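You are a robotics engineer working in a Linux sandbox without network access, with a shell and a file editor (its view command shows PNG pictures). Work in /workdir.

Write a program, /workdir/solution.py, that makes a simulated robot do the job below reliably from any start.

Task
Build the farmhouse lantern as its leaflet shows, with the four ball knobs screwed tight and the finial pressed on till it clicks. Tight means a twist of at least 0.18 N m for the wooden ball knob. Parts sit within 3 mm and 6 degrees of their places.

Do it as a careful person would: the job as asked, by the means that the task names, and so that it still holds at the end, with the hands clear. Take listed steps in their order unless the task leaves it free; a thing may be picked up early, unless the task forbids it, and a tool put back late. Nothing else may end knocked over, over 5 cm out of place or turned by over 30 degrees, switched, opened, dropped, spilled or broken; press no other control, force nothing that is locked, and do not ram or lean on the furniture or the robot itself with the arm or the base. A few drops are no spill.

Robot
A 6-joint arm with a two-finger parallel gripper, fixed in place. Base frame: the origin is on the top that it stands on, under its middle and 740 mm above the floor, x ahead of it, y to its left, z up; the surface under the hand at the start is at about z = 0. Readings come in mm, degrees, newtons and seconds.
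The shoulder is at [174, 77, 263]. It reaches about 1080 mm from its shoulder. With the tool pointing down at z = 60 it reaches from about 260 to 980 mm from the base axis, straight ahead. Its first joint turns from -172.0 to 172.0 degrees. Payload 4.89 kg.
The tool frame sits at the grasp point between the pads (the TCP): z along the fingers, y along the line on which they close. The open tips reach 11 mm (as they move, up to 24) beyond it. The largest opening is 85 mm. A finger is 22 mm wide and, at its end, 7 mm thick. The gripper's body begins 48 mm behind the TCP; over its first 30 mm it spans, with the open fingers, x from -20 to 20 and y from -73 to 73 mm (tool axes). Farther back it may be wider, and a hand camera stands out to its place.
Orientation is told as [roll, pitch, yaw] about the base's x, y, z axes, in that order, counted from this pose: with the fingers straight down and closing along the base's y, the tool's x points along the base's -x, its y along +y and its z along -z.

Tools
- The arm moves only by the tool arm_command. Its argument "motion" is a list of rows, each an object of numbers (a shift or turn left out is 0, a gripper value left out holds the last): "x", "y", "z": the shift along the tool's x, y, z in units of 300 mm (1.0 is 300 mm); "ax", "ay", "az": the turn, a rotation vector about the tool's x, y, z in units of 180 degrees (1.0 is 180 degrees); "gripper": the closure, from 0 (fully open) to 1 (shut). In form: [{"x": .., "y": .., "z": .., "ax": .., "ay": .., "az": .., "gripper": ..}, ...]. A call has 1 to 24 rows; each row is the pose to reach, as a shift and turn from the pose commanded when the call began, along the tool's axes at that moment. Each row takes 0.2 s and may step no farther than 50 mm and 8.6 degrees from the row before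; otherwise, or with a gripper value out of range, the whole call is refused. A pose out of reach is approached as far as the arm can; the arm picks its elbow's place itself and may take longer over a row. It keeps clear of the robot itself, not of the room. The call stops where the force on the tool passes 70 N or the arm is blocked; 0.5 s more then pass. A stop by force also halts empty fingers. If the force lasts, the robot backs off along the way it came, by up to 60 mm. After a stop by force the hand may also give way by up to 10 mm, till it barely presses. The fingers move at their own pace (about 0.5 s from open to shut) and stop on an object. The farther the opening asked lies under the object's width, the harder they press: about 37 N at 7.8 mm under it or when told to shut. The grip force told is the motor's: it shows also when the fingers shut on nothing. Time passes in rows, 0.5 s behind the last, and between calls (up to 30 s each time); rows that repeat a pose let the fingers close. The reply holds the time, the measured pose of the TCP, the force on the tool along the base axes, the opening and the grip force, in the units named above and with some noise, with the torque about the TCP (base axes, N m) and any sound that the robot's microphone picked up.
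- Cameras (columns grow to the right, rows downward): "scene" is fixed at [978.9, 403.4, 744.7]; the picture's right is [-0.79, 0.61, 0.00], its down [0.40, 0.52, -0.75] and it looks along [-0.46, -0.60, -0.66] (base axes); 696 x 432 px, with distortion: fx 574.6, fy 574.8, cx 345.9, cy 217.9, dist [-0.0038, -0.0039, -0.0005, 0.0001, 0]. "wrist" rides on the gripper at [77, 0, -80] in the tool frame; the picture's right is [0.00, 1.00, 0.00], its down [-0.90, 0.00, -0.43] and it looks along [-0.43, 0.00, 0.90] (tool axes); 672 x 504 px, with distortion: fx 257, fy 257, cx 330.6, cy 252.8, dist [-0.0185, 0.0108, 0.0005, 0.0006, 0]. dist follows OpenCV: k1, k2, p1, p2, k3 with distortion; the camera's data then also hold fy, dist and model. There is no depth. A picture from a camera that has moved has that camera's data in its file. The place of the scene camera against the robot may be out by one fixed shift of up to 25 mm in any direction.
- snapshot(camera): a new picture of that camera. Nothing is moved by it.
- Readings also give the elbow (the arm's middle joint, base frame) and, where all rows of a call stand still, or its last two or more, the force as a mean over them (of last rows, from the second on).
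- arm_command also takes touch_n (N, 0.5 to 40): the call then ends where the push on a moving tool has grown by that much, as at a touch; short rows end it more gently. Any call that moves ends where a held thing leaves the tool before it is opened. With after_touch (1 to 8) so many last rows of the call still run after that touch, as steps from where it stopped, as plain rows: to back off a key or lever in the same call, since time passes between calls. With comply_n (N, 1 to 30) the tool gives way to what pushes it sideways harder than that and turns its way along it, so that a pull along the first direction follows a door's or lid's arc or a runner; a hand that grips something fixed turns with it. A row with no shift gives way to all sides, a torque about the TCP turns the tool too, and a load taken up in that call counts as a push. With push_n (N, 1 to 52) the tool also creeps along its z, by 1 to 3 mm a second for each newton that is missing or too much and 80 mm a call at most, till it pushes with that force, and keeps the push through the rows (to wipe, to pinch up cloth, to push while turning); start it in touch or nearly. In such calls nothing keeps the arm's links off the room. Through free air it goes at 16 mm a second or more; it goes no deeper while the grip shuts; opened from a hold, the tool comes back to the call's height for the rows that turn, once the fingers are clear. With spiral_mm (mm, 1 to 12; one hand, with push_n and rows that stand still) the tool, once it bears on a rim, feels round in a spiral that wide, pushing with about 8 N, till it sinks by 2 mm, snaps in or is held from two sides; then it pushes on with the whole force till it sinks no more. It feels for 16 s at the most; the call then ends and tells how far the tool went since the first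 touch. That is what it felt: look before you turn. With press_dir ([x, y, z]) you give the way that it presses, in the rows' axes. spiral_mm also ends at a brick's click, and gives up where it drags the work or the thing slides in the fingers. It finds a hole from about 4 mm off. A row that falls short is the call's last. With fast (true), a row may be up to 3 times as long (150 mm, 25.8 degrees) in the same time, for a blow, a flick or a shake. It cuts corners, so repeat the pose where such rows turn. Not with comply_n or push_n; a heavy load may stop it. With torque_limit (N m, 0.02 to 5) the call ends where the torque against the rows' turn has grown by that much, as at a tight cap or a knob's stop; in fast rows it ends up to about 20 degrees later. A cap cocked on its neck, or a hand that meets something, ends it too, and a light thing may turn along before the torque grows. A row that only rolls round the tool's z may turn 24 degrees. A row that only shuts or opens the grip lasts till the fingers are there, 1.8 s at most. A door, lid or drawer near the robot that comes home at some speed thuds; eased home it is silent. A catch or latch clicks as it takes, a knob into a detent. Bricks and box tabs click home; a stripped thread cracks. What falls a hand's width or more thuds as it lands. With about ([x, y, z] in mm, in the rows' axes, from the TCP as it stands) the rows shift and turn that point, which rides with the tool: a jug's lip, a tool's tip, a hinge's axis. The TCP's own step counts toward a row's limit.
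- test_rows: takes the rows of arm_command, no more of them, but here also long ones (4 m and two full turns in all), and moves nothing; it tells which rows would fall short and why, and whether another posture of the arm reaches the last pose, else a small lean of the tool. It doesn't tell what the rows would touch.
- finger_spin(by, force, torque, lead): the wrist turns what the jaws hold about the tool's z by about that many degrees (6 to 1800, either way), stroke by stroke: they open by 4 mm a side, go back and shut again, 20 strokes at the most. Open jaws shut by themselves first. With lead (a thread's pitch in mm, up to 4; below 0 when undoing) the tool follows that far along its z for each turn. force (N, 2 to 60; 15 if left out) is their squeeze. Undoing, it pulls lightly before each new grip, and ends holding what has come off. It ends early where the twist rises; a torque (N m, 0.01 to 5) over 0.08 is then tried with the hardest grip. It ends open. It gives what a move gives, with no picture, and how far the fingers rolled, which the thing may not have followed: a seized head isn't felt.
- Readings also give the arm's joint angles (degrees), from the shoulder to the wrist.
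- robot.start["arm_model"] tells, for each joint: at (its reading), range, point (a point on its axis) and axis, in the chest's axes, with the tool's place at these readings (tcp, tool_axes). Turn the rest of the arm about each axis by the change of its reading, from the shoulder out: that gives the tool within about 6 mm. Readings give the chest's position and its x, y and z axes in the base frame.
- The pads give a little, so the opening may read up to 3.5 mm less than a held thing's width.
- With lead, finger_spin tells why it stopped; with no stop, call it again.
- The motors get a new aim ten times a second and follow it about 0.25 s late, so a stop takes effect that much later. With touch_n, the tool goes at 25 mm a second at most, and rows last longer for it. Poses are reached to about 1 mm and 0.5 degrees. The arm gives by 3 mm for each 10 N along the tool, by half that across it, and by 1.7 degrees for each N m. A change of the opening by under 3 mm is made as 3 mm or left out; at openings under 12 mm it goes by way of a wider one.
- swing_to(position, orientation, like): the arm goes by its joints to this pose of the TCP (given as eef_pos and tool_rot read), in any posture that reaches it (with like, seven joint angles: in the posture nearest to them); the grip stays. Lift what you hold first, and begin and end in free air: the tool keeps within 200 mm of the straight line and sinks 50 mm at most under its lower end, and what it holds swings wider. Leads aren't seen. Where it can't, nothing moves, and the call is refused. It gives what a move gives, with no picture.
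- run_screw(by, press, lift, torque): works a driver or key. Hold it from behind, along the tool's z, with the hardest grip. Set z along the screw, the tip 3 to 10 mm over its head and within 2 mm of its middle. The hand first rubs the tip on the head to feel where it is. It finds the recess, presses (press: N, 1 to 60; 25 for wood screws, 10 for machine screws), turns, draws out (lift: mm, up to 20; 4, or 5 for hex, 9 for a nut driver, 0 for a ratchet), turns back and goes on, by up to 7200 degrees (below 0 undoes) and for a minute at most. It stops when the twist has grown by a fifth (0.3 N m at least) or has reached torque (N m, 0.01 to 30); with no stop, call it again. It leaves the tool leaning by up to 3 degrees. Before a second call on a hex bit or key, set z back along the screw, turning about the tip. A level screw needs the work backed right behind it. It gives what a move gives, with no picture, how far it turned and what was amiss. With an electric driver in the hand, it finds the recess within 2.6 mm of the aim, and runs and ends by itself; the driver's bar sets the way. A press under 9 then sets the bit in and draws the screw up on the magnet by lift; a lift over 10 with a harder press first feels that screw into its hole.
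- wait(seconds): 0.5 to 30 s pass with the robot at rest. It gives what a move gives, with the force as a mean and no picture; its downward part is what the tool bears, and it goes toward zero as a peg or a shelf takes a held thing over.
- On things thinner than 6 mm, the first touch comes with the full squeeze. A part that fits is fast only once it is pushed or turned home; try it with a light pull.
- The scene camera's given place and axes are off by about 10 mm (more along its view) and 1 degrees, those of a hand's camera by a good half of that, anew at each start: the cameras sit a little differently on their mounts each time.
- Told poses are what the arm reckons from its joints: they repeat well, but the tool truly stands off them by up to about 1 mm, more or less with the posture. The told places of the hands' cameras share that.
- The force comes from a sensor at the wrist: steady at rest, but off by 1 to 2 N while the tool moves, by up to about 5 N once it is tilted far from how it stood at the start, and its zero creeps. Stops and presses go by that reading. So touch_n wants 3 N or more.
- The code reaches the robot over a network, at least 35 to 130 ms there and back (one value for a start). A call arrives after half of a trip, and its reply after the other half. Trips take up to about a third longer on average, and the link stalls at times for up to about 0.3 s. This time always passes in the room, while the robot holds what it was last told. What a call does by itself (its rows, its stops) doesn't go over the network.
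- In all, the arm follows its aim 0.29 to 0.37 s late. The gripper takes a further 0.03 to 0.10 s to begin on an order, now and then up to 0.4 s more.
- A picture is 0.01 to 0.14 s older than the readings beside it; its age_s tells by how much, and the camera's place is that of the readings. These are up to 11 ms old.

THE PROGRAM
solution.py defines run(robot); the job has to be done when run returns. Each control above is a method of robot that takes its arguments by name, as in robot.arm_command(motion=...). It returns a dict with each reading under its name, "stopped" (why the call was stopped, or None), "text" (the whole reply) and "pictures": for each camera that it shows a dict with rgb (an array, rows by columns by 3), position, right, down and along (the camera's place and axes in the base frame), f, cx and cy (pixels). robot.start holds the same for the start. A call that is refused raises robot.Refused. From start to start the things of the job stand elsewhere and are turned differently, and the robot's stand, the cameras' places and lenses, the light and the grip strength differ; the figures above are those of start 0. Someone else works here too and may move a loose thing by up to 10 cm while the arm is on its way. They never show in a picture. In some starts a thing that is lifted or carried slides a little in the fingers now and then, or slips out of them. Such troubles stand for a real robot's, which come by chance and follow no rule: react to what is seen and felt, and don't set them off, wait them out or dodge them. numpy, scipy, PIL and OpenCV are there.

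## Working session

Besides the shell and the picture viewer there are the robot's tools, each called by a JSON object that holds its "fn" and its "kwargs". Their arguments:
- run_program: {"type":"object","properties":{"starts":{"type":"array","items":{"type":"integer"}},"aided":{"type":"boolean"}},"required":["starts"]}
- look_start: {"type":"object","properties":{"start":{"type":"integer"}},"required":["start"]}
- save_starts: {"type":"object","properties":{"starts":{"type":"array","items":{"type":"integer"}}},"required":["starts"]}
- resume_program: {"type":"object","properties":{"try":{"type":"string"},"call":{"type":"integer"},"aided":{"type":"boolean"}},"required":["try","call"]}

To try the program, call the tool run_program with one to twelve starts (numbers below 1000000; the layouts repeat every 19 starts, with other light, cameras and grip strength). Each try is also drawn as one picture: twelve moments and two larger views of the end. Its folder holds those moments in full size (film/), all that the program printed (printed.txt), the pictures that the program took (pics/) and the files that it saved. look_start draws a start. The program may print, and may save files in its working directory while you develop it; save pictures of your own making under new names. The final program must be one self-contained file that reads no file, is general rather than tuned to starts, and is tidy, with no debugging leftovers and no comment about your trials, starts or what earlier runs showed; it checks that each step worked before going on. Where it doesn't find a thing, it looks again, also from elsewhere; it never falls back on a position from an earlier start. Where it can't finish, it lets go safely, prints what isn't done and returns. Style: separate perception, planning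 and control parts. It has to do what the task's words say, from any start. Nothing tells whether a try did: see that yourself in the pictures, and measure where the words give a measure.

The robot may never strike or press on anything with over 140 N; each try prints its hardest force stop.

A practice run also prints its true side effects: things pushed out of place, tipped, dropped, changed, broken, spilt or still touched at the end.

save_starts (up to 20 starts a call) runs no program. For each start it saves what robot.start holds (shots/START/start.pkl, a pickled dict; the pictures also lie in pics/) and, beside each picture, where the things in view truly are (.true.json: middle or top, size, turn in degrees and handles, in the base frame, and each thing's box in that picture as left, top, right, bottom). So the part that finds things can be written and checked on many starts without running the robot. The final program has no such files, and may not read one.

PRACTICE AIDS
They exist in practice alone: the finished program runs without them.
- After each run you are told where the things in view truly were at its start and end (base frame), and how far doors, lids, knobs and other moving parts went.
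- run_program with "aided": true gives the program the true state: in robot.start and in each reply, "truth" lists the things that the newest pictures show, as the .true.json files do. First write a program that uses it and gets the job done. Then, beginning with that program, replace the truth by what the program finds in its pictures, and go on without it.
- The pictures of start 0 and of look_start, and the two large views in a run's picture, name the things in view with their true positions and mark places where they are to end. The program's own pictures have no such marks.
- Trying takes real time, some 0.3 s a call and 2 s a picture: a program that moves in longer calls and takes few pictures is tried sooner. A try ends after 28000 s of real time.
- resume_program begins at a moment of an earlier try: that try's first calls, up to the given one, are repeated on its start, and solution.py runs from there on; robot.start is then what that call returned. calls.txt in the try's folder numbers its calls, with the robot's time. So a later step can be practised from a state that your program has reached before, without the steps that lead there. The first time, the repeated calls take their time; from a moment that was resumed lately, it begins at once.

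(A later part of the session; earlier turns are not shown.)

```bash
cd /workdir && cat src/31_plans.py src/12_kit.py
```

```text
LEAST_GAP = 2.5
TOW_OPENING = 5.0
STANDING = 22.0               # a part that is tilted less counts as standing


@dataclass
class Grasp:
    """A hold on a part."""
    hand: np.ndarray          # in the part's frame
    width: float
    opening: float
    merit: float
    skew: np.ndarray          # of the hand while it closes; the pads then roll the part square

    def tool(self, part):
        return part.pose @ self.skew @ self.hand


def holds(point, rot, depth, width, merit, roll=0):
    """Grasps of one point with the tips that far beyond it, with a wide and a narrow opening."""
    hand = pose(point, rot) @ pose((0, 0, depth - tip_reach(width)))
    return [Grasp(hand, width, width + spare, merit + spare / 4, about(point, spin(EX, roll))) for spare in (18, 10)]


def top_grasps(part, leans, shifts=(0,), raises=(0, 3), rolls=(0,)):
    """Holds on a standing part; only a rail can be taken off its middle, or with the hand rolled to a side."""
    grip, grasps = GRIPS[part.shape], []
    if part.shape is not RAIL:
        shifts = rolls = (0,)
    for turn, lean, shift, higher, roll in itertools.product(grip.turns, leans, shifts, raises, rolls):
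        sine = np.sin(np.radians(lean))
        point = shift * EX - 7 * sine * level(turn) + (grip.tips + higher + 11 * abs(sine) + 0.3 * abs(roll)) * EZ
        if point[2] < part.shape.height + 11 * abs(sine) - 3:
            grasps += holds(point, hand_down(turn, lean), 0, grip.width,
                            -2 * higher - abs(lean) / 3 - abs(shift) / 5 - abs(roll) / 2, roll)
    return grasps


def side_grasps(part, new_tilt):
    """Holds across a round part that does not stand; the hand's lean is shared between now and the new tilt."""
    grip = GRIPS[part.shape]
    return [grasp for off in (0, -5, 5, -10, 10, -20, 20, -32, 32, -45, 45) for turn in (0, 180)
            for depth in (1.3, 2.5, 4, 6, 9, 13) if depth < grip.width / 2 and abs(part.tilt - new_tilt) / 2 + abs(off) < 62
            for grasp in holds((0, 0, grip.waist), spin(EY, off - (part.tilt + new_tilt) / 2) @ hand_down(turn), depth,
                               grip.width, 3 * np.log(depth) - abs(off) / 8)]


def ball_grasps(part):
    """Holds on a knob from any side, however it lies."""
    return [grasp for yaw in range(0, 360, 20) for lean in (0, -18, 18, -35, 35) for depth in (3, 6)
            for grasp in holds((0, 0, KNOB.height / 2), part.pose[:3, :3].T @ hand_down(yaw, lean), depth, KNOB.height,
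                               depth / 2 - abs(lean) / 5)]


def edge_grasps(part):
    """Holds on the faces of a rail that stands on its narrow side."""
    side = np.sign(part.pose[2, 1])
    return [grasp for turn in (0, 180) for lean in (0, -15, 15, -30, 30) for shift in (0, -20, 20)
            for grasp in holds((shift, 7 * side, RAIL.height / 2), spin(EX, -90 * side) @ hand_down(turn, lean), 4,
                               RAIL.height, -abs(lean) / 2 - abs(shift) / 5)]


def best_grasp(room, part, grasps, yaw, usable=None):
    """The grasp with the best mix of merit, room for the hand and a short turn from yaw; None if there is none."""
    obstacles, best = room.without(part).obstacles(part.middle), None
    for grasp in grasps:
        grasp.merit -= abs(wrap(hand_yaw(grasp.tool(part)) - yaw)) / 90
    for grasp in sorted(grasps, key=lambda option: -option.merit):
        tool = grasp.tool(part)
        needed = max(LEAST_GAP, best.merit - grasp.merit if best else 0)
        if needed < 10 and room.hand_gap(tool, grasp.width, obstacles) > LEAST_GAP:
            gap = min(room.way_gap(tool, grasp.opening, obstacles, needed), 10)
            if gap > needed and (usable is None or usable(grasp)):
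                grasp.merit += gap
                best = grasp
    return best


def seated_hand(room, step, held, turn):
    """The hand's pose with the held part on its seat, turned so far about the seat's axis."""
    return room.seat(step).pose @ pose(rot=spin(EZ, turn)) @ inv(held.pose)


def release_height(room, step, tool):
    """How far short of the seat the hand has to let go, and its gap there; the gap is 0 if it has no room."""
    obstacles = room.obstacles(room.base.middle)
    for short in np.arange(0, step.rise - 20, 3.0) if step.shape is RAIL else (0,):
        gap = room.hand_gap(shifted(tool, short * room.base.axis), GRIPS[step.shape].width + 8, obstacles)
        if gap > 3:
            return short, gap
    return 0, 0.0


def seating(room, step, held, yaw):
    """The best turn about the seat's axis in which to set the held part on; None if none will do."""
    obstacles, best, best_merit = room.obstacles(room.base.middle), None, -np.inf
    for turn in GRIPS[step.shape].turns:
        tool = seated_hand(room, step, held, turn)
        short, gap = release_height(room, step, tool)
        merit = min(gap, 10 if short == 0 else 3) - short / 3 - abs(wrap(hand_yaw(tool) - yaw)) / 90
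        if gap and merit > best_merit and all(room.reachable(shifted(tool, up * room.base.axis), obstacles)
                                              for up in (short, max(ROD_TOP - step.seat[2, 3], 0) + 40)):
            best, best_merit = turn, merit
    return best


def direct_grasp(room, part, step, yaw):
    """A grasp with which the part can go straight on to the lantern."""
    if part.tilt > STANDING:
        return None
    grasps = top_grasps(part, (0, -12, 12) if part.shape in (RAIL, ROOF) else (0,), (0, -18, 18))
    return best_grasp(room, part, grasps, yaw,
                      lambda grasp: seating(room, step, Part(part.shape, inv(grasp.hand)), yaw) is not None)


def detours(part):
    """Ways to bring a part into a better state, best first: grasps, and the turn in which to set it down."""
    if part.tilt <= STANDING:
        yield top_grasps(part, (0, -12, 12, -24, 24), (0, -25, 25)), np.eye(3)
        yield top_grasps(part, range(-48, 49, 12), (0, -25, 25, -45, 45), (0, 4, 6.8), (0, -8, 8, -15, 15)), np.eye(3)
    elif part.shape is RAIL:
        yield edge_grasps(part), spin(EX, 46 * np.sign(part.pose[2, 1]))
    elif part.shape is not ROOF:
        yield side_grasps(part, 0), np.eye(3)
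        yield side_grasps(part, 90), spin(EY, 90)
    if part.shape is KNOB:
        yield ball_grasps(part), part.pose[:3, :3]


def resting(shape, rot, place):
    """A part so turned, with its middle over a place and its lowest point at the place's height."""
    frame = pose(-rot[:, 2] * shape.height / 2 * (1, 1, 0), rot)
    return Part(shape, shifted(frame, place - apply(frame, shape.surface)[:, 2].min() * EZ))


def clears_floor(shape, rot, grasp):
    """Whether the hand stays above the floor when it sets the part down turned like rot."""
    tool = resting(shape, rot, np.zeros(3)).pose @ grasp.hand
    return apply(tool, hand_hulls(round(grasp.width))[0])[:, 2].min() > 1.0


def landing(room, part, grasp, rot, yaw):
    """The part as it would rest on a free, flat place near by, turned like rot; None if there is no such place."""
    shape, fixtures = part.shape, room.fixtures
    spots = apply(fixtures.mat_frame, [(x, y, FLOORS[1]) for x in np.arange(-fixtures.mat_half[0], fixtures.mat_half[0], 25)
                                       for y in np.arange(-fixtures.mat_half[1], fixtures.mat_half[1], 25)])
    things = room.obstacles(part.middle, 2000)
    things = things[things[:, 2] > FLOORS[1]]
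    space = np.minimum(cKDTree(things[:, :2]).query(spots[:, :2])[0], fixtures.inside_mat(spots) + 25)
    reach = np.linalg.norm(spots - room.chain.hub, axis=1)
    cost = (np.linalg.norm(spots - part.middle, axis=1) / 5 - np.minimum(space - shape.radius, 110)
            + np.maximum(abs(reach - 570) - 150, 0) + np.maximum(220 - spots[:, 0], 0))
    order = np.argsort(cost)
    for spot in spots[order[space[order] > 40]][:60]:
        obstacles = room.obstacles(spot)
        options = [resting(shape, spin(EZ, turn) @ rot, spot) for turn in range(0, 360, 30)]
        for down in sorted(options, key=lambda option: abs(wrap(hand_yaw(option.pose @ grasp.hand) - yaw))):
            if (fixtures.inside_mat(down.surface).min() > 8 and down.distance(things).min() > 20
                    and room.way_gap(down.pose @ grasp.hand, grasp.width + 8, obstacles, 12)
                    and (down.tilt < 60 or best_grasp(room, tidied(down), upright_grasps(tidied(down)), yaw))):
                return down
    return None


def upright_grasps(part):
    return [grasp for grasp in side_grasps(part, 0) if clears_floor(part.shape, np.eye(3), grasp)]


def plan_pick(room, part, step, yaw):
    """How to take a part: a grasp, and where to set it down if it can't go straight on to the lantern; or None."""
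    room = room.without(part)
    grasp = direct_grasp(room, part, step, yaw)
    if grasp:
        return grasp, None
    for grasps, rot in detours(part):
        grasp = best_grasp(room, part, [grasp for grasp in grasps if clears_floor(part.shape, rot, grasp)], yaw)
        down = grasp and landing(room, part, grasp, rot, hand_yaw(grasp.tool(part)))
        if down:
            return grasp, down
    return None


def towed(rail, hole, pull):
    """A rail after one of its holes was drawn along; the other end trails."""
    end = hole + pull
    tail = 2 * rail.at(RAIL.height) - hole
    for place in np.linspace(hole, end, 8):
        tail = place + 2 * ROD_OFFSET * unit((tail - place) * (1, 1, 0))
    return Part(RAIL, pose((end + tail) / 2 - RAIL.height * EZ, spin(EZ, heading(end - tail))))


def plan_tow(room, rail, step, yaw):
    """For a rail that can't be gripped: a pose with a finger's corner in its hole, and a pull that frees it; or None."""
    room = room.without(rail)
    obstacles, options = room.obstacles(rail.middle), []
    things = obstacles[obstacles[:, 2] > FLOORS[1]]
    corners = box_corners((-11, -TOW_OPENING / 2 - 7, 0), (11, TOW_OPENING / 2 + 7, tip_reach(TOW_OPENING)))
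    for end, way, turn in itertools.product((-ROD_OFFSET, ROD_OFFSET), range(0, 360, 20), range(45, 360, 90)):
        hole, rot = rail.at(RAIL.height, end), spin(level(way + 90), 40) @ hand_down(way + turn)
        hole[2] = room.fixtures.floor(hole) + RAIL.height
        tool = pose(hole - min(corners @ rot.T, key=lambda corner: corner[2]), rot)
        gap = room.way_gap(tool, TOW_OPENING, obstacles, LEAST_GAP)
        for pull in (far * level(way + aside) for aside in (0, -25, 25, -50, 50) for far in (60, 100) if gap):
            after = towed(rail, hole, pull)
            if room.fixtures.floor(hole + pull) == room.fixtures.floor(hole):
                merit = min(gap, 6) * 3 + min(after.distance(things, 60).min(), 50) - abs(wrap(hand_yaw(tool) - yaw)) / 90
                options.append((merit, tool, pull, after))
    for _, tool, pull, after in sorted(options, key=lambda option: -option[0])[:40]:
        if (all(room.way_gap(shifted(tool, share * pull), TOW_OPENING, obstacles, LEAST_GAP) for share in (0.25, 0.5, 0.75, 1))
                and plan_pick(room, after, step, yaw)):
            return tool, pull, after
    return None


def easiest(room, step, yaw):
    """The loose part that suits the step best, or None."""
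    def ease(part):
        grasp = direct_grasp(room, part, step, yaw)
        return (grasp.merit if grasp else -30) + 20 * part.score - np.linalg.norm(part.middle - room.base.middle) / 100

    parts = [part for part in room.loose if part.shape is step.shape]
    return max(parts, key=ease) if len(parts) > 1 else next(iter(parts), None)


def look_poses(room, place, yaw, distance, views, screens):
    """Yields poses from which the camera sees a place past the screens, from another side than in the views so far."""
    obstacles = room.obstacles(place)
    options = [(abs(turn) / 15 + lean / 10 + farther / 15,
                backed(pose(place, spin(level(side), lean) @ hand_down(yaw + turn)), distance + farther))
               for turn in (0, -45, 45, -90, 90, -135, 135, 180) for lean in (0, 20, 36) for farther in (0, 45, 100)
               for side in range(0, 360, 45 if lean else 360)]
    for _, tool in sorted(options, key=lambda option: option[0]):
        sight = apply(tool, CAMERA_PLACE) - place
        if (angle_between(sight, EZ) < 48 and all(angle_between(sight, view.eye - place) > 25 for view in views)
                and all(screen.distance(place + unit(sight) * SIGHT_STEPS[4:, None]).min() > 10 for screen in screens)
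                and room.hand_gap(tool, FULL_OPENING, obstacles) > 15 and room.reachable(tool, obstacles)):
            yield tool


ROD_OFFSET, ROD_TOP, SLAB_TOP, STUD_TOP, BORE = 50.0, 178.0, 22.0, 29.0, 3.65
LEDGE = 158.0                 # where the thinner, threaded end of a rod begins
CUP_FLOOR, ROOF_PLATE, ROOF_SEAT = 12.5, 8.0, 48.0
ROD_PLACES = [(x * ROD_OFFSET, y * ROD_OFFSET) for x, y in ((1, 1), (-1, 1), (-1, -1), (1, -1))]

BASE = Shape("base",
             [Block((149.7, 149.7), 4, SLAB_TOP, spacing=5),
              Lathe([(0, SLAB_TOP), (3.9, SLAB_TOP), (3.9, STUD_TOP - 1), (2.9, STUD_TOP), (0, STUD_TOP)])]
             + [Lathe([(0, SLAB_TOP), (2.8, SLAB_TOP), (2.8, ROD_TOP - 1), (2, ROD_TOP), (0, ROD_TOP)], at, 4)
                for at in ROD_PLACES], [], ROD_TOP, 107, (-0.5, -0.02, -0.05))
CUP = Shape("cup", [Lathe([(0, 0), (28.8, 0), (28.8, 21.5), (25.7, 21.5), (25.7, CUP_FLOOR), (0, CUP_FLOOR)])],
            [Bore((0, 0, CUP_FLOOR), 25.5, 1)], 22, 30, (0.1, -0.02, -0.03))
CANDLE = Shape("candle", [Lathe([(0, 0), (24.9, 0), (24.9, 69.6), (20.2, 69.6), (19, 66), (0, 66)], spacing=3),
                          Lathe([(0, 66), (1.5, 68), (3.3, 73), (0, 84)])], [], 84, 25, (0.25, 0.03, 0.09))
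RAIL = Shape("rail", [Block((127.8, 23.8), 0, 13.9)],
             [Bore((x, 0, z), BORE, up) for x in (-ROD_OFFSET, ROD_OFFSET) for z, up in ((0, -1), (13.9, 1))],
             14, 66, (-0.4, 0.27, 0.27))
SPINDLE = Shape("spindle",
                [Lathe([(0, 0), (12, 0), (12, 12), (9.5, 15), (12, 20), (12, 60), (9.5, 65), (12, 68), (12, 80), (0, 80)])],
                [Bore((0, 0, 0), 3.45, -1), Bore((0, 0, 80), 3.45, 1)], 80, 12, (0.25, 0.0, 0.0))
ROOF = Shape("roof",
             [Block((133.8, 133.8), 0, ROOF_PLATE), Block((70, 70), ROOF_PLATE, 26, (32, 32), spacing=9),
              Block((32, 32), 26, ROOF_SEAT), Lathe([(0, ROOF_SEAT), (2.8, ROOF_SEAT), (2.8, 55), (2, 56), (0, 56)])],
             [Bore((*at, ROOF_PLATE), BORE, 1) for at in ROD_PLACES], 56, 95, (-1.4, -0.02, -0.06))
KNOB = Shape("knob", [Lathe([(0, 0), (9.9, 0), (9.9, 2.5), (13.9, 8), (13.9, 20.3), (9.2, 25.9), (5.6, 29.5), (0, 29.5)])],
             [Bore((0, 0, 0), 3.15, -1)], 30, 14, (0.1, 0.1, 0.17))
FINIAL = Shape("finial", [Lathe([(0, 0), (11, 0), (11, 12), (7, 16), (10.5, 22.5), (9.7, 25.5), (0.5, 42.4), (0, 42.4)])],
               [Bore((0, 0, 0), 3.1, -1)], 42, 11, (0.25, 0.0, 0.0))
KIT = {BASE: 1, ROOF: 1, RAIL: 8, CANDLE: 1, CUP: 1, SPINDLE: 4, FINIAL: 1, KNOB: 4}

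FLOORS = (0.0, 9.0)               # the table's top and the mat's
TABLE_TONE = (0.04, 0.10, 0.165)


@dataclass(eq=False)
class Rest:
    """A way in which a shape can lie on a level floor."""
    shape: Shape
    roll: float               # about the shape's x axis, from upright
    lift: float               # of its middle over the floor
    mark: float               # height of its plainest outline
    width: float              # of its narrow side, seen from above
    yaws: tuple = (0,)

    def part(self, place, floor, yaw):
        rot = spin(EZ, yaw) @ spin(EX, self.roll)
        return Part(self.shape, pose(np.array([*place, floor + self.lift]) - rot[:, 2] * self.shape.height / 2, rot))


RESTS = [Rest(BASE, 0, 89, SLAB_TOP, 150, range(0, 90, 3)),
         Rest(ROOF, 0, 28, ROOF_PLATE, 134, range(0, 90, 3)),
         Rest(RAIL, 0, 7, 14, 24, range(0, 180, 4)),
         Rest(RAIL, 90, 12, 24, 14, range(0, 180, 4)),
         Rest(CANDLE, 0, 42, 70, 50),
         Rest(CANDLE, 90, 25, 25, 50, range(0, 360, 12)),
         Rest(CUP, 0, 11, 21, 58),
         Rest(SPINDLE, 0, 40, 80, 24),
         Rest(SPINDLE, 90, 12, 12, 24, range(0, 180, 9)),
         Rest(FINIAL, 90, 11, 11, 22, range(0, 360, 15)),
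         Rest(FINIAL, 0, 21, 12, 22),
         Rest(KNOB, 0, 15, 14, 28),
         Rest(KNOB, 90, 14, 14, 28, range(0, 360, 30))]


@dataclass
class Grip:
    """How a part is taken."""
    width: float
    tips: float               # height of the finger tips over its foot, when it stands
    turns: range              # the hand's possible turns about its axis
    waist: float = None       # where along its axis it is taken, when it lies


ROUND = range(0, 360, 15)
GRIPS = {CUP: Grip(57.6, 6, ROUND, 14), CANDLE: Grip(50, 44, ROUND, 40), SPINDLE: Grip(24, 63, ROUND, 45),
         KNOB: Grip(28, 10, ROUND, 16), FINIAL: Grip(22, 4, ROUND, 13.5),
         RAIL: Grip(24, 3, range(0, 360, 180)), ROOF: Grip(32, 29, range(0, 360, 90))}


@dataclass
class Step:
    """One part of the lantern, with its seat in the base's frame."""
    shape: Shape
    seat: np.ndarray
    entry: float              # height of its foot where it meets what guides it
    view_from: tuple          # where it is held, from there and in the hand's axes, to look at both

    @property
    def rise(self):
        return self.entry - self.seat[2, 3]

    @property
    def pin(self):
        """For a part that goes on the roof: the pin that takes it, in the base's frame."""
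        profile = [(0, 0), (2.8, 0), (2.8, self.rise - 1), (2, self.rise), (0, self.rise)]
        return Part(Shape("pin", [Lathe(profile, spacing=1.0)], [], self.rise, 3, BASE.tone), self.seat)


def leaflet_steps():
    def rails(height, turn):
        return [Step(RAIL, pose(rot=spin(EZ, turn)) @ pose((0, side * ROD_OFFSET, height)), ROD_TOP, (0, 28, -22))
                for side in (1, -1)]

    spindles = SLAB_TOP + 2 * RAIL.height
    upper = spindles + SPINDLE.height
    roof = upper + 2 * RAIL.height
    return [Step(CUP, pose((0, 0, SLAB_TOP)), STUD_TOP, (0, 0, -75)),
            Step(CANDLE, pose((0, 0, SLAB_TOP + CUP_FLOOR)), SLAB_TOP + CUP.height, (0, 0, -55)),
            *rails(SLAB_TOP, 0), *rails(SLAB_TOP + RAIL.height, 90),
            *(Step(SPINDLE, pose((*place, spindles)), ROD_TOP, (0, 0, -45)) for place in ROD_PLACES),
            *rails(upper, 90), *rails(upper + RAIL.height, 0),
            Step(ROOF, pose((0, 0, roof)), ROD_TOP, (-40, 0, -22)),
            *(Step(KNOB, pose((*place, roof + ROOF_PLATE)), ROD_TOP, (0, 0, -32)) for place in ROD_PLACES),
            Step(FINIAL, pose((0, 0, roof + ROOF_SEAT)), roof + ROOF.height, (0, 0, -28))]
```

```bash
cd /workdir && ls runs/ | tail -30; cat dev/lg.sh dev/show.sh; cat dev/debug.py; cat dev/pics.py dev/raw.py
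```

```text
008_start12
009_start4
010_start4
011_start4
012_start4
013_start4
014_start4
015_start4
016_start1
016_start12
016_start5
016_start6
017_start1
017_start12
017_start5
017_start6
018_start1
018_start12
018_start5
018_start6
019_start11
020_start11
021_start19
021_start21
021_start22
021_start30
021_start34
021_start35
021_start36
021_start37
#!/bin/bash
grep -v "rows .* None *$" /workdir/runs/$1/log.txt | grep -v "rows .*touch_n.*TOUCHX" | sed 's/  */ /g; s/the force on the tool changed by as much as was asked/TOUCH/g; s/; the commanded pose now lies on the row.s line, as far along as the tool got//' | cut -c1-${2:-230}
show () 
{ 
    awk -v a=$2 -v b=$3 -F'[][]' '$2>=a && $2<=b' runs/$1/log.txt | sed 's/  */ /g; s/the force on the tool changed by as much as was asked/TOUCH/g; s/; the commanded pose now lies on the row.s line, as far along as the tool got//' | cut -c1-${4:-200}
}
show "$@"


# ---- development only ----
import pickle, time, traceback
np.set_printoptions(precision=2, suppress=True, linewidth=220)
_D = dict(log=None, calls=[], sk=[], t0=time.time())
def trace(*a, **k):
    if _D['log'] is None: _D['log'] = open(_D.get('dir', '.') + '/log.txt', 'w')
    print('[%d]' % len(_D['calls']), *[round(x, 2) if isinstance(x, float) else x for x in a], **k, file=_D['log']); _D['log'].flush()
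def extras(r):
    return [x for x in r['text'].split('\n') if x.split(':')[0] not in ('clock', 'eef_pos', 'tool_rot', 'force', 'moment', 'opening', 'finger_force', 'joint angles', 'elbow', 'chest position', 'chest axes', "joints allow a turn about the tool's z of", 'mean force') and not x.startswith(('hardest', 'stops so far', 'stopped'))] or ''
def show(p):
    return '%s %s tilt %.1f hd %.1f sc %.2f' % (p.shape.name, p.middle.round(1), angle_between(p.axis, EZ), heading(p.axis) if p.axis[2] < .8 else heading(p.pose[:, 0]), p.score)
def sketch(view, parts, others=(), more=()):
    ims = []
    for v in [*more, view]:
        im = cv2.resize(v.rgb, None, fx=2, fy=2, interpolation=cv2.INTER_CUBIC)
        for p, c in zip(parts, [(0, 255, 0), (255, 0, 255), (255, 255, 0)] * 9):
            P = visible_outline(p, v, [o for o in others if o is not p])[0]
            for x, y in (v.project(P) if len(P) else ()): cv2.circle(im, (int((2 * x + .5) * 8), int((2 * y + .5) * 8)), 6, c, -1, shift=3)
        if len(more):
            h = int(np.clip(parts[0].shape.radius * 3.5, 110, 240)); c = np.clip(2 * v.project(parts[0].middle), h, (1344 - h, 1008 - h)).astype(int)
            im = im[c[1] - h:c[1] + h, c[0] - h:c[0] + h]
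        ims.append(im)
    _D['k'] = _D.get('k', 0) + 1 if _D.get('last') == len(_D['calls']) else 0; _D['last'] = len(_D['calls'])
    cv2.imwrite(_D.get('dir', '.') + '/sk%03d%s.jpg' % (len(_D['calls']), '_%d' % _D['k'] if _D['k'] else ''), np.hstack(ims)[..., ::-1], [1, 85])
RESUME = None
def _flat(p): return (p.shape.name, p.pose, p.score)
def _part(n, p, s): return Part(next(x for x in KIT if x.name == n), p, s)
def checkpoint(b, step):
    trace('=====', len(b.room.built), step.shape.name, step.seat[:3, 3], 'clock', b.arm.reply['clock'])
    f = dict(b.room.fixtures.__dict__); f['chart'] = None
    if not _D.get('fx'): pickle.dump((f, b.arm.camera.__dict__, b.chain.__dict__), open(_D.get('dir', '.') + '/ck.pkl', 'wb')); _D['fx'] = 1
    pickle.dump((len(b.room.built), _flat(b.room.base), [_flat(p) for p in b.room.loose], b.arm.aim, b.last_place, b.arm.camera.mount, b.room.shunned), open(_D.get('dir', '.') + '/ck%03d.pkl' % len(_D['calls']), 'wb'))
def load_state(d, call, b):
    f, cam, ch = pickle.load(open(d + '/ck.pkl', 'rb'))
    n, base, loose, aim, last, mount, shunned = pickle.load(open(d + '/ck%03d.pkl' % call, 'rb'))
    fx = Fixtures.__new__(Fixtures); fx.__dict__.update(f); b.arm.camera.__dict__.update(cam); b.chain.__dict__.update(ch); b.arm.camera.mount = mount
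    b.room = Room(b.chain, fx, [_part(*p) for p in [base] + loose]); b.room.built = leaflet_steps()[:n]; b.arm.aim, b.last_place, b.room.shunned = aim, last, shunned
def resume(b):
    if RESUME: load_state(*RESUME, b); _D['calls'] += [None] * RESUME[1]
class _Rec:
    def __init__(s, robot): s.robot, s.start, s.Refused = robot, robot.start, robot.Refused
    def __getattr__(s, name):
        def call(**k):
            r = getattr(s.robot, name)(**k); c = dict(r)
            c['pictures'] = {n: {**p, 'rgb': cv2.imencode('.png', p['rgb'])[1]} for n, p in r.get('pictures', {}).items()}
            _D['calls'].append((name, k, c)); return r
        return call
_run = run
def run(robot):
    if RESUME: robot.start = {**pickle.load(open('/workdir/shots/0/start.pkl', 'rb')), **{k: v for k, v in robot.start.items() if k != 'pictures'}}
    try: _run(_Rec(robot))
    except Exception: trace(traceback.format_exc()); print(traceback.format_exc()[-600:])
    trace('END real', time.time() - _D['t0'], 'cpu', time.process_time())
    if 'dir' not in _D: pickle.dump((robot.start, _D['calls']), open('calls.pkl', 'wb'))
import sys,cv2,numpy as np,glob
# pics.py cols x0 y0 x1 y1 scale run:call ...
n=int(sys.argv[1]);x0,y0,x1,y1=map(int,sys.argv[2:6]);s=float(sys.argv[6]);ims=[]
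for a in sys.argv[7:]:
    r,k=a.split(':');f=glob.glob('/workdir/runs/%s/sk%s.jpg'%(r,k if '_' in k else '%03d'%int(k)))[0];im=cv2.imread(f)
    if im.shape[:2]==(1008,1344): im=im[y0:y1,x0:x1]
    im=cv2.resize(im,None,fx=s,fy=s,interpolation=cv2.INTER_AREA if s<1 else cv2.INTER_CUBIC);cv2.putText(im,a,(5,18),0,.6,(0,0,255),2);ims.append(im)
h=max(i.shape[0] for i in ims);w=max(i.shape[1] for i in ims)
ims=[np.pad(i,((0,h-i.shape[0]),(0,w-i.shape[1]),(0,0))) for i in ims];ims+=[ims[0]*0]*(-len(ims)%n)
cv2.imwrite('/workdir/v/a.png',np.vstack([np.hstack(ims[k:k+n]) for k in range(0,len(ims),n)]))
import sys,pickle,cv2,numpy as np
# raw.py run cols x0 y0 x1 y1 scale call ...
C=pickle.load(open('/workdir/runs/%s/calls.pkl'%sys.argv[1],'rb'))[1]
n,x0,y0,x1,y1=map(int,sys.argv[2:7]);s=float(sys.argv[7]);ims=[]
for k in sys.argv[8:]:
    im=cv2.imdecode(C[int(k)-1][2]['pictures']['wrist']['rgb'],1)[y0:y1,x0:x1,::-1]
    im=cv2.resize((255*(im/255.)**.7).astype('u1'),None,fx=s,fy=s,interpolation=cv2.INTER_CUBIC);cv2.putText(im,k,(5,18),0,.6,(0,0,255),2);ims.append(im)
ims+=[ims[0]*0]*(-len(ims)%n)
cv2.imwrite('/workdir/v/a.png',np.vstack([np.hstack(ims[k:k+n]) for k in range(0,len(ims),n)]))
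```

```bash
cd /workdir && bash dev/show.sh 021_start35 155 200 190 | grep -v "rows.*None *$"; echo ======; bash dev/show.sh 021_start37 160 200 190 | grep -v "rows.*None *$"
```

```text
[161] lantern base [ 428.9 -254.2 97.5] tilt 0.3 hd -0.0 sc 0.73 -> base [ 428.6 -254.3 97.5] tilt 0.1 hd 0.0 sc 0.72 4
[170] placed 0.72 [-0.69 -0.29 5.7 ] 4.55
[170] placed 0.29 [1.19 0.16 0.82] 0.24
[170] TROUBLE the rail is not on its seat
[184] lantern base [ 428.6 -254.3 97.5] tilt 0.1 hd 0.0 sc 0.72 -> base [ 428.7 -254.2 97.3] tilt 0.1 hd 0.0 sc 0.73 4
[184] look about [ 428.62 -254.28 0. ] []
[190] examine rail [ 574.9 -158.9 15.8] tilt 0.9 hd 140.9 sc 0.84 -> rail [ 575. -159.4 15.7] tilt 0.5 hd 140.8 sc 0.87 2
[190] plan rail [ 575. -159.4 15.7] tilt 0.5 hd 140.8 sc 0.87 merit 14 lean 1 None
[193] pregrasp rail [ 575. -159.4 15.7] tilt 0.5 hd 140.8 sc 0.87 -> rail [ 575. -159.3 15.9] tilt 0.5 hd 140.8 sc 0.84
[197] gripped 0.85 24.1 [-0.16 0.31 -0.41]
======
[165] lantern base [ 428.3 -255.1 97.6] tilt 0.1 hd -0.0 sc 0.80 -> base [ 428.4 -255.3 97.4] tilt 0.2 hd -0.1 sc 0.75 4
[174] placed 0.81 [-0.31 -0.23 5.54] 4.47
[174] placed 0.26 [-0.99 0.02 5.08] 1.01
[174] TROUBLE the rail is not on its seat
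[188] lantern base [ 428.4 -255.3 97.4] tilt 0.2 hd -0.1 sc 0.75 -> base [ 428.4 -255.4 97.4] tilt 0.1 hd -0.1 sc 0.74 4
[188] look about [ 428.45 -255.3 0. ] []
[194] examine rail [ 613.3 -341.2 16.5] tilt 1.1 hd 175.0 sc 0.90 -> rail [ 613.3 -341.2 15.8] tilt 0.6 hd 175.0 sc 0.88 2
[194] plan rail [ 613.3 -341.2 15.8] tilt 0.6 hd 175.0 sc 0.88 merit 14 lean 1 None
[197] pregrasp rail [ 613.3 -341.2 15.8] tilt 0.6 hd 175.0 sc 0.88 -> rail [ 613.8 -341. 15.9] tilt 0.6 hd 175.0 sc 0.89
```

```bash
cd /workdir && cat src/21_fit.py src/22_search.py
```

```text
SIGHT_STEPS = np.r_[2.0, 4, 7, 11, np.arange(16, 200, 7)]


@dataclass
class Evidence:
    """The edges that pictures show next to a part's outline."""
    offsets: np.ndarray       # pixels from the outline, three candidates for each point
    strengths: np.ndarray
    by_part: np.ndarray       # how the outline's points move in the picture when the part is nudged
    by_mount: np.ndarray      # the same for the camera's mount
    source: np.ndarray        # which view each point is from

    def weigh(self, moved, blur):
        """For each point: how well an edge supports it, and where that edge is."""
        likely = self.strengths * np.exp(-0.5 * ((self.offsets - moved[:, None]) / blur) ** 2)
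        total = likely.sum(1)
        return total / (total + 0.15), (likely * self.offsets).sum(1) / (total + 1e-9)

    def score(self, moved):
        """The share of the outline that lies on edges, averaged with that share for its worst level direction."""
        support = (self.strengths * np.exp(-0.5 * ((self.offsets - moved[:, None]) / 0.8) ** 2)).max(1)
        shifts = self.by_part[:, :2]
        shares = np.linalg.eigvals(np.linalg.solve(shifts.T @ shifts + 1e-6 * np.eye(2), shifts.T * support @ shifts))
        return float((support.mean() + shares.real.min()) / 2 * len(support) / (len(support) + 5))


def visible_outline(part, view, others=()):
    eye = view.eye
    points, tangents = part.edges(eye)
    if len(points):
        keep = view.sees(view.project(points))
        points, tangents = points[keep], tangents[keep]
    if len(points):
        towards = unit(eye - points)
        sight = points[:, None] + towards[:, None] * SIGHT_STEPS[:, None]
        keep = abs((towards * tangents).sum(1)) < 0.97
        keep &= part.distance(sight[:, SIGHT_STEPS < part.shape.height + part.shape.radius], 1).min(1) > -0.35
        for other in others:
            if other is not part:
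                keep &= other.distance(sight, 1).min(1) > 0.5
        points, tangents = points[keep], tangents[keep]
    return points, tangents


def gather(part, views, span, others=()):
    """Looks for edges within span pixels of the part's outline."""
    steps = np.arange(-span - 1, span + 1.01, 0.5)
    rows = []
    for index, view in enumerate(views):
        points, tangents = visible_outline(part, view, others)
        if len(points) < 6:
            continue
        pixels = view.project(points)
        slopes = (view.project(points[:, None] + 0.1 * np.eye(3)) - pixels[:, None]) / 0.1
        along = unit(np.einsum("nk,nkj->nj", tangents, slopes))
        across = along[:, ::-1] * (1, -1)
        line = pixels[:, None] + across[:, None] * steps[:, None]
        colour = np.mean([view.sample(line + side * along[:, None], view.smooth) for side in (-1, 0, 1)], axis=0)
        change = (colour[:, 2:] - colour[:, :-2]) / (colour.mean((1, 2), keepdims=True) + 25)
        grey = change.mean(2)
        edge = np.sqrt(grey ** 2 + 1.5 * ((change - grey[..., None]) ** 2).sum(2)) * view.sees(line[:, 1:-1])
        before, here, after = edge[:, :-2], edge[:, 1:-1], edge[:, 2:]
        peaks = np.where((here > before) & (here >= after) & (before * after > 0), here, 0)
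        offsets = steps[2:-2] + 0.25 * (before - after) / np.minimum(before - 2 * here + after, -1e-6)
        best = np.argsort(-peaks, axis=1)[:, :3]
        peaks = np.take_along_axis(peaks, best, 1) ** 2
        shift = np.einsum("nkj,nj->nk", slopes, across)
        turning = np.radians(1.0)
        rows.append((np.clip(np.take_along_axis(offsets, best, 1), -99, 99), peaks / (peaks + 0.04 ** 2),
                     np.c_[shift, np.cross(points - part.pose[:3, 3], shift) * turning],
                     -np.c_[shift @ view.tool[:3, :3], np.cross(points - view.eye, shift) @ view.tool[:3, :3] * turning],
                     np.full(len(points), index)))
    return Evidence(*(np.concatenate(column) for column in zip(*rows))) if rows else None


def stiffness(shift, turn, frame=None):
    """How firmly a fit is held to its first guess, given the guess's doubts along and about the frame's axes."""
    axes = np.kron(np.eye(2), np.eye(3) if frame is None else frame[:3, :3])
    return axes @ np.diag(1 / np.r_[np.broadcast_to(shift, 3), np.broadcast_to(turn, 3)] ** 2) @ axes.T


def fit(part, views, held_by, spans=(5, 3, 2), others=()):
    """The part, moved till its outline lies on the edges in the views; its score tells how well (0 to 1)."""
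    guess, part = part.pose, Part(part.shape, part.pose)
    for span in spans:
        evidence = gather(part, views, span, others)
        if evidence is None:
            return Part(part.shape, guess)
        astray = np.r_[part.pose[:3, 3] - guess[:3, 3], turn_of(part.pose @ inv(guess))]
        step = np.zeros(6)
        for blur in np.geomspace(span / 2, max(span / 6, 0.5), 7):
            weight, offset = evidence.weigh(evidence.by_part @ step, blur)
            weighted = evidence.by_part.T * weight * 0.5
            step = np.linalg.solve(weighted @ evidence.by_part + held_by, weighted @ offset - held_by @ astray)
        part = Part(part.shape, nudged(part.pose, step), evidence.score(evidence.by_part @ step))
    return part


def refine_mount(camera, sightings, others):
    """Improves the camera's calibration from parts that were each fitted in several views: (part, views) pairs."""
    normal, pull = stiffness(1.5, 0.2), np.zeros(6)
    for part, views in sightings:
        evidence = gather(part, views, 2, others)
        if evidence is not None:
            weight, offset = evidence.weigh(np.zeros(len(evidence.offsets)), 0.6)
            slopes = np.c_[evidence.by_mount, evidence.by_part]
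            both, right = slopes.T * weight @ slopes, slopes.T * weight @ offset
            share = both[:6, 6:] @ inv(both[6:, 6:] + stiffness(5.0, 2.0))
            normal += both[:6, :6] - share @ both[6:, :6]
            pull += right[:6] - share @ right[6:]
    camera.mount = nudged(camera.mount, np.linalg.solve(normal, pull))


class Chart:
    """The views laid flat on level planes over a region: what lies in such a plane is sharp there."""
    STEP = 1.5

    def __init__(self, views, low, high):
        self.views, self.low = views, np.array(low, float)
        x, y = (np.arange(a, b, self.STEP) for a, b in zip(low, high))
        self.grid = np.dstack(np.meshgrid(x, y))
        self._edges, self._tones = {}, {}

    def cell(self, place):
        column, row = np.round((np.asarray(place)[..., :2] - self.low) / self.STEP).astype(int).T
        return np.clip(row, 0, len(self.grid) - 1), np.clip(column, 0, self.grid.shape[1] - 1)

    def layers(self, height):
        """For each view: the window of the chart that it sees steeply, its tones there and their weight."""
        for view in self.views:
            reach = 1.25 * (view.eye[2] - height)
            rows, columns = self.cell([view.eye[:2] - reach, view.eye[:2] + reach])
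            window = np.s_[rows[0]:rows[1] + 1, columns[0]:columns[1] + 1]
            grid = self.grid[window]
            if min(grid.shape[:2]) > 8:
                points = np.dstack([grid, np.full(grid.shape[:2], height)])
                pixels = view.project(points)
                steepness = unit(view.eye - points)[..., 2]
                seen = cv2.erode(view.sample(pixels, view.free), np.ones((5, 5), np.uint8))
                yield window, view.sample(pixels), (seen * np.maximum(steepness - 0.62, 0) ** 1.5).astype(np.float32)

    def edges(self, height):
        """Edge strength and direction (as a doubled angle), averaged over the views."""
        if height not in self._edges:
            total, weights = np.zeros(self.grid.shape[:2], np.complex64), np.full(self.grid.shape[:2], 0.02, np.float32)
            for window, tones, weight in self.layers(height):
                slope = (cv2.Sobel(tones, -1, 1, 0) + 1j * cv2.Sobel(tones, -1, 0, 1)) / 8
                doubled = (slope ** 2).sum(2)
                total[window] += weight * doubled / (abs(doubled) + 0.045 ** 2)
                weights[window] += weight
            self._edges[height] = total / weights
        return self._edges[height]

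    def tones(self, height):
        """Tones averaged over the views; not a number where nothing was seen."""
        if height not in self._tones:
            total, weights = np.zeros((*self.grid.shape[:2], 3), np.float32), np.zeros((*self.grid.shape[:2], 1), np.float32)
            for window, tones, weight in self.layers(height):
                total[window] += weight[..., None] * tones
                weights[window] += weight[..., None]
            self._tones[height] = total / np.where(weights > 1e-3, weights, np.nan)
        return self._tones[height]

    def matches(self, rest, count):
        """Parts that rest so, at the places where the chart looks most like them."""
        best, which, choices = np.zeros(self.grid.shape[:2], np.float32), np.zeros(self.grid.shape[:2], int), []
        for floor in FLOORS:
            edges = self.edges(5.0 * round((floor + rest.mark) / 5.0))
            for yaw in rest.yaws:
                part = rest.part((0, 0), floor, yaw)
                stencil = self.stencil(part, floor + rest.mark)
                likeness = cv2.filter2D(edges.real, -1, stencil.real) + cv2.filter2D(edges.imag, -1, stencil.imag)
                which[likeness > best] = len(choices)
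                best = np.maximum(best, likeness)
                choices.append((floor, yaw))
        tones = np.nan_to_num(self.tones(5.0 * round((FLOORS[1] + rest.mark) / 5.0)), nan=9.0)
        best *= rest.shape.resembles(cv2.blur(tones, (int(0.5 * rest.width / self.STEP) | 1,) * 2))
        apart = int(rest.width / self.STEP) | 1
        rows, columns = np.nonzero((best == cv2.dilate(best, np.ones((apart, apart)))) & (best > 0.12))
        order = np.argsort(-best[rows, columns])[:count]
        return [rest.part(self.grid[cell], *choices[which[cell]]) for cell in zip(rows[order], columns[order])]

    def stencil(self, part, height):
        """The part's outline near that height as seen from above, drawn the way edges() draws edges."""
        points, tangents = part.edges((30.0, 20.0, 3000.0))
        keep = (abs(points[:, 2] - height) < 9) & (abs(tangents[:, 2]) < 0.7)
        half = int(abs(points[keep, :2]).max() / self.STEP) + 4
        stencil = np.zeros((2 * half + 1, 2 * half + 1), np.complex64)
        columns, rows = (np.round(points[keep, :2] / self.STEP).astype(int) + half).T
        np.add.at(stencil, (rows, columns), np.exp(2j * np.arctan2(tangents[keep, 0], -tangents[keep, 1])) / keep.sum())
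        return ndimage.gaussian_filter(stencil, 0.7)


def balance_colours(camera, views, low, high):
    """Takes the grey mat as the measure of all colours."""
    tones = Chart(views, low, high).tones(FLOORS[1]).reshape(-1, 3)
    tones = tones[np.isfinite(tones[:, 0])]
    warmth = tones[:, 1] + tones[:, 2]
    greys = tones[warmth < np.percentile(warmth, 40)]
    light, red, yellow = np.median(greys[greys[:, 0] > np.median(greys[:, 0]) - 0.15], axis=0)
    camera.cast = camera.cast + np.float32(light + np.array([2 * red + yellow, yellow - red, -red - 2 * yellow]) / 3)
    for view in views:
        view.refresh()


def best_views(part, views, count=5):
    """The views that show the part largest."""
    corners = part.middle + 0.6 * part.shape.radius * np.array([EX, -EX, EY, -EY, 0 * EZ])
    showing = [view for view in views if view.sees(view.project(corners)).sum() >= 4]
    return sorted(showing, key=lambda view: np.linalg.norm(view.eye - part.middle))[:count]


def colour_match(part, views, others=()):
    """How well the colour inside the part's outline suits its shape (0 to 1)."""
    tones = []
    for view in views:
        points = visible_outline(part, view, others)[0]
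        if len(points) >= 6:
            points = (points + points[np.arange(len(points)) * 7 % len(points)]) / 2
            pixels = view.project(points[part.distance(points) < 0.5])
            if len(pixels):
                tones.append(view.sample(pixels)[view.sees(pixels)])
    return float(part.shape.resembles(np.median(np.vstack(tones), axis=0))) if tones else 0.0


def overlaps(first, second):
    return bool(min(first.distance(second.middle[None])[0] - min(second.shape.radius, 12),
                    second.distance(first.middle[None])[0] - min(first.shape.radius, 12)) < -5
                or np.linalg.norm((first.middle - second.middle)[:2]) < 15)


def tidied(part):
    """The same part in a plainer frame: right way up where both ends are alike; if round, square or with y level."""
    if part.shape in (RAIL, SPINDLE) and part.axis[2] < 0:
        part = Part(part.shape, part.pose @ pose((0, 0, part.shape.height), spin(EX, 180)), part.score)
    if part.shape in GRIPS and GRIPS[part.shape].turns is ROUND:
        square = np.radians(part.tilt) * part.shape.radius < 3.5 and np.radians(part.tilt) * part.shape.height < 8
        rot = np.eye(3) if square else spin(EZ, heading(part.axis)) @ spin(EY, part.tilt)
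        part = part.turned(rot @ part.pose[:3, :3].T, part.middle)
    return part


def variants(part):
    """Ways in which a roughly fitted part may truly lie: a knob on any facet, the others rocked by the mat's edge."""
    if part.shape is KNOB:
        return [part.turned(spin(EZ, yaw) @ spin(EY, roll) @ part.pose[:3, :3].T, part.middle)
                for roll in (0, 54, 90, 130, 180) for yaw in range(0, 360, 30 if roll % 180 else 360)]
    along = level(heading(part.pose[:3, 0] if abs(part.pose[2, 0]) < 0.7 else part.axis))
    rocks = [spin(np.cross(EZ, way), side * np.degrees(9 / np.ptp(part.surface @ way)))
             for way in (along, np.cross(EZ, along)) for side in (-1, 1)]
    pivot = np.array([*part.middle[:2], 15.0])
    return [part.turned(rock, pivot).moved(pose(lift * EZ)) for rock in [np.eye(3)] + rocks for lift in (0, -4, 4)]


def is_grounded(part):
    return FLOORS[0] - 4 < part.surface[:, 2].min() < FLOORS[1] + (7 if part.shape is BASE else 3)


def examine(part, views, others):
    """The best fit of a part near its last known pose, in views from several sides."""
    rough = fit(part, views, stiffness(4, 2), (10, 5, 3), others)
    best = max((fit(guess, views, stiffness(4, 5), (6, 3, 2), others) for guess in variants(rough)),
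               key=lambda option: option.score * (1 if is_grounded(option) else 0.7))
    best.score *= colour_match(best, views, others) ** 0.25
    return tidied(best)


def credible(part):
    """Whether the part's fit is good enough to believe in it; a bare wooden knob is faint on a wooden table."""
    return part.score > (0.3 if part.shape is KNOB else 0.45)


def find_parts(views, low, high, wanted, known=()):
    """Searches a region for so many parts of each wanted shape, apart from the known ones."""
    chart, candidates = Chart(views, low, high), []
    for rest in RESTS:
        for guess in chart.matches(rest, wanted[rest.shape] + 3) if wanted.get(rest.shape) else ():
            if not any(overlaps(guess, other) for other in known):
                near = best_views(guess, views)
                part = fit(guess, near, stiffness(5.0, (5.0, 5.0, 8.0)), (6, 4, 2, 2), known)
                part.score *= colour_match(part, near, known) ** 0.25
                candidates.append(part)
    found = []
    for part in sorted(candidates, key=lambda candidate: -candidate.score):
        if (part.score > 0.3 and sum(other.shape is part.shape for other in found) < wanted[part.shape]
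                and not any(overlaps(part, other) for other in found)):
            found.append(part)
    return [tidied(part) for part in found]


def find_base(base, steps, views, others):
    """The base with these steps built on it, as the views show it; it may have rocked or have been moved."""
    lantern = Assembly([Part(BASE, np.eye(4))] + [Part(step.shape, step.seat) for step in steps])

    def fitted(frame):
        rocks = [np.zeros(3)] + [3 * level(way) for way in range(0, 360, 90)]
        return max((fit(Part(lantern, frame).turned(spin(rock), frame[:3, 3]), views, stiffness(5, 4), (12, 7, 4, 2, 2), others)
                    for rock in rocks), key=lambda option: option.score)

    best = fitted(base.pose)
    if best.score < 0.45:
        rim = max([SLAB_TOP] + [step.seat[2, 3] + ROOF_PLATE for step in steps if step.shape is ROOF])
        chart = Chart(views, base.middle[:2] - 240, base.middle[:2] + 240)
        for match in chart.matches(Rest(lantern, 0, lantern.height / 2, rim, 20, range(0, 90, 3)), 3):
            turn = 90 * round((heading(base.pose[:3, 0]) - heading(match.pose[:3, 0])) / 90)
            best = max(best, fitted(match.pose @ pose(rot=spin(EZ, turn))), key=lambda option: option.score)
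    return Part(BASE, best.pose, best.score)


def fit_held(part, view):
    """A part in the hand (given in the tool's frame) as a view shows it; it may have slid or swung between the pads."""
    doubts = stiffness((3, 1, 1.5), (0.7, 3, 0.7), view.tool)
    best = fit(part.moved(view.tool), [view], doubts, (14, 7, 4, 2, 2))
    if best.score < 0.6:
        pads = (0, 0, tip_reach(view.opening) - 8)
        for swing, sink in itertools.product((0, -9, 9, -18, 18), (0, 6)):
            other = fit(part.turned(spin(EY, swing), pads).moved(view.tool @ pose(sink * EZ)), [view], doubts, (14, 7, 4, 2, 2))
            best = other if other.score > best.score + 0.05 else best
    return best
```

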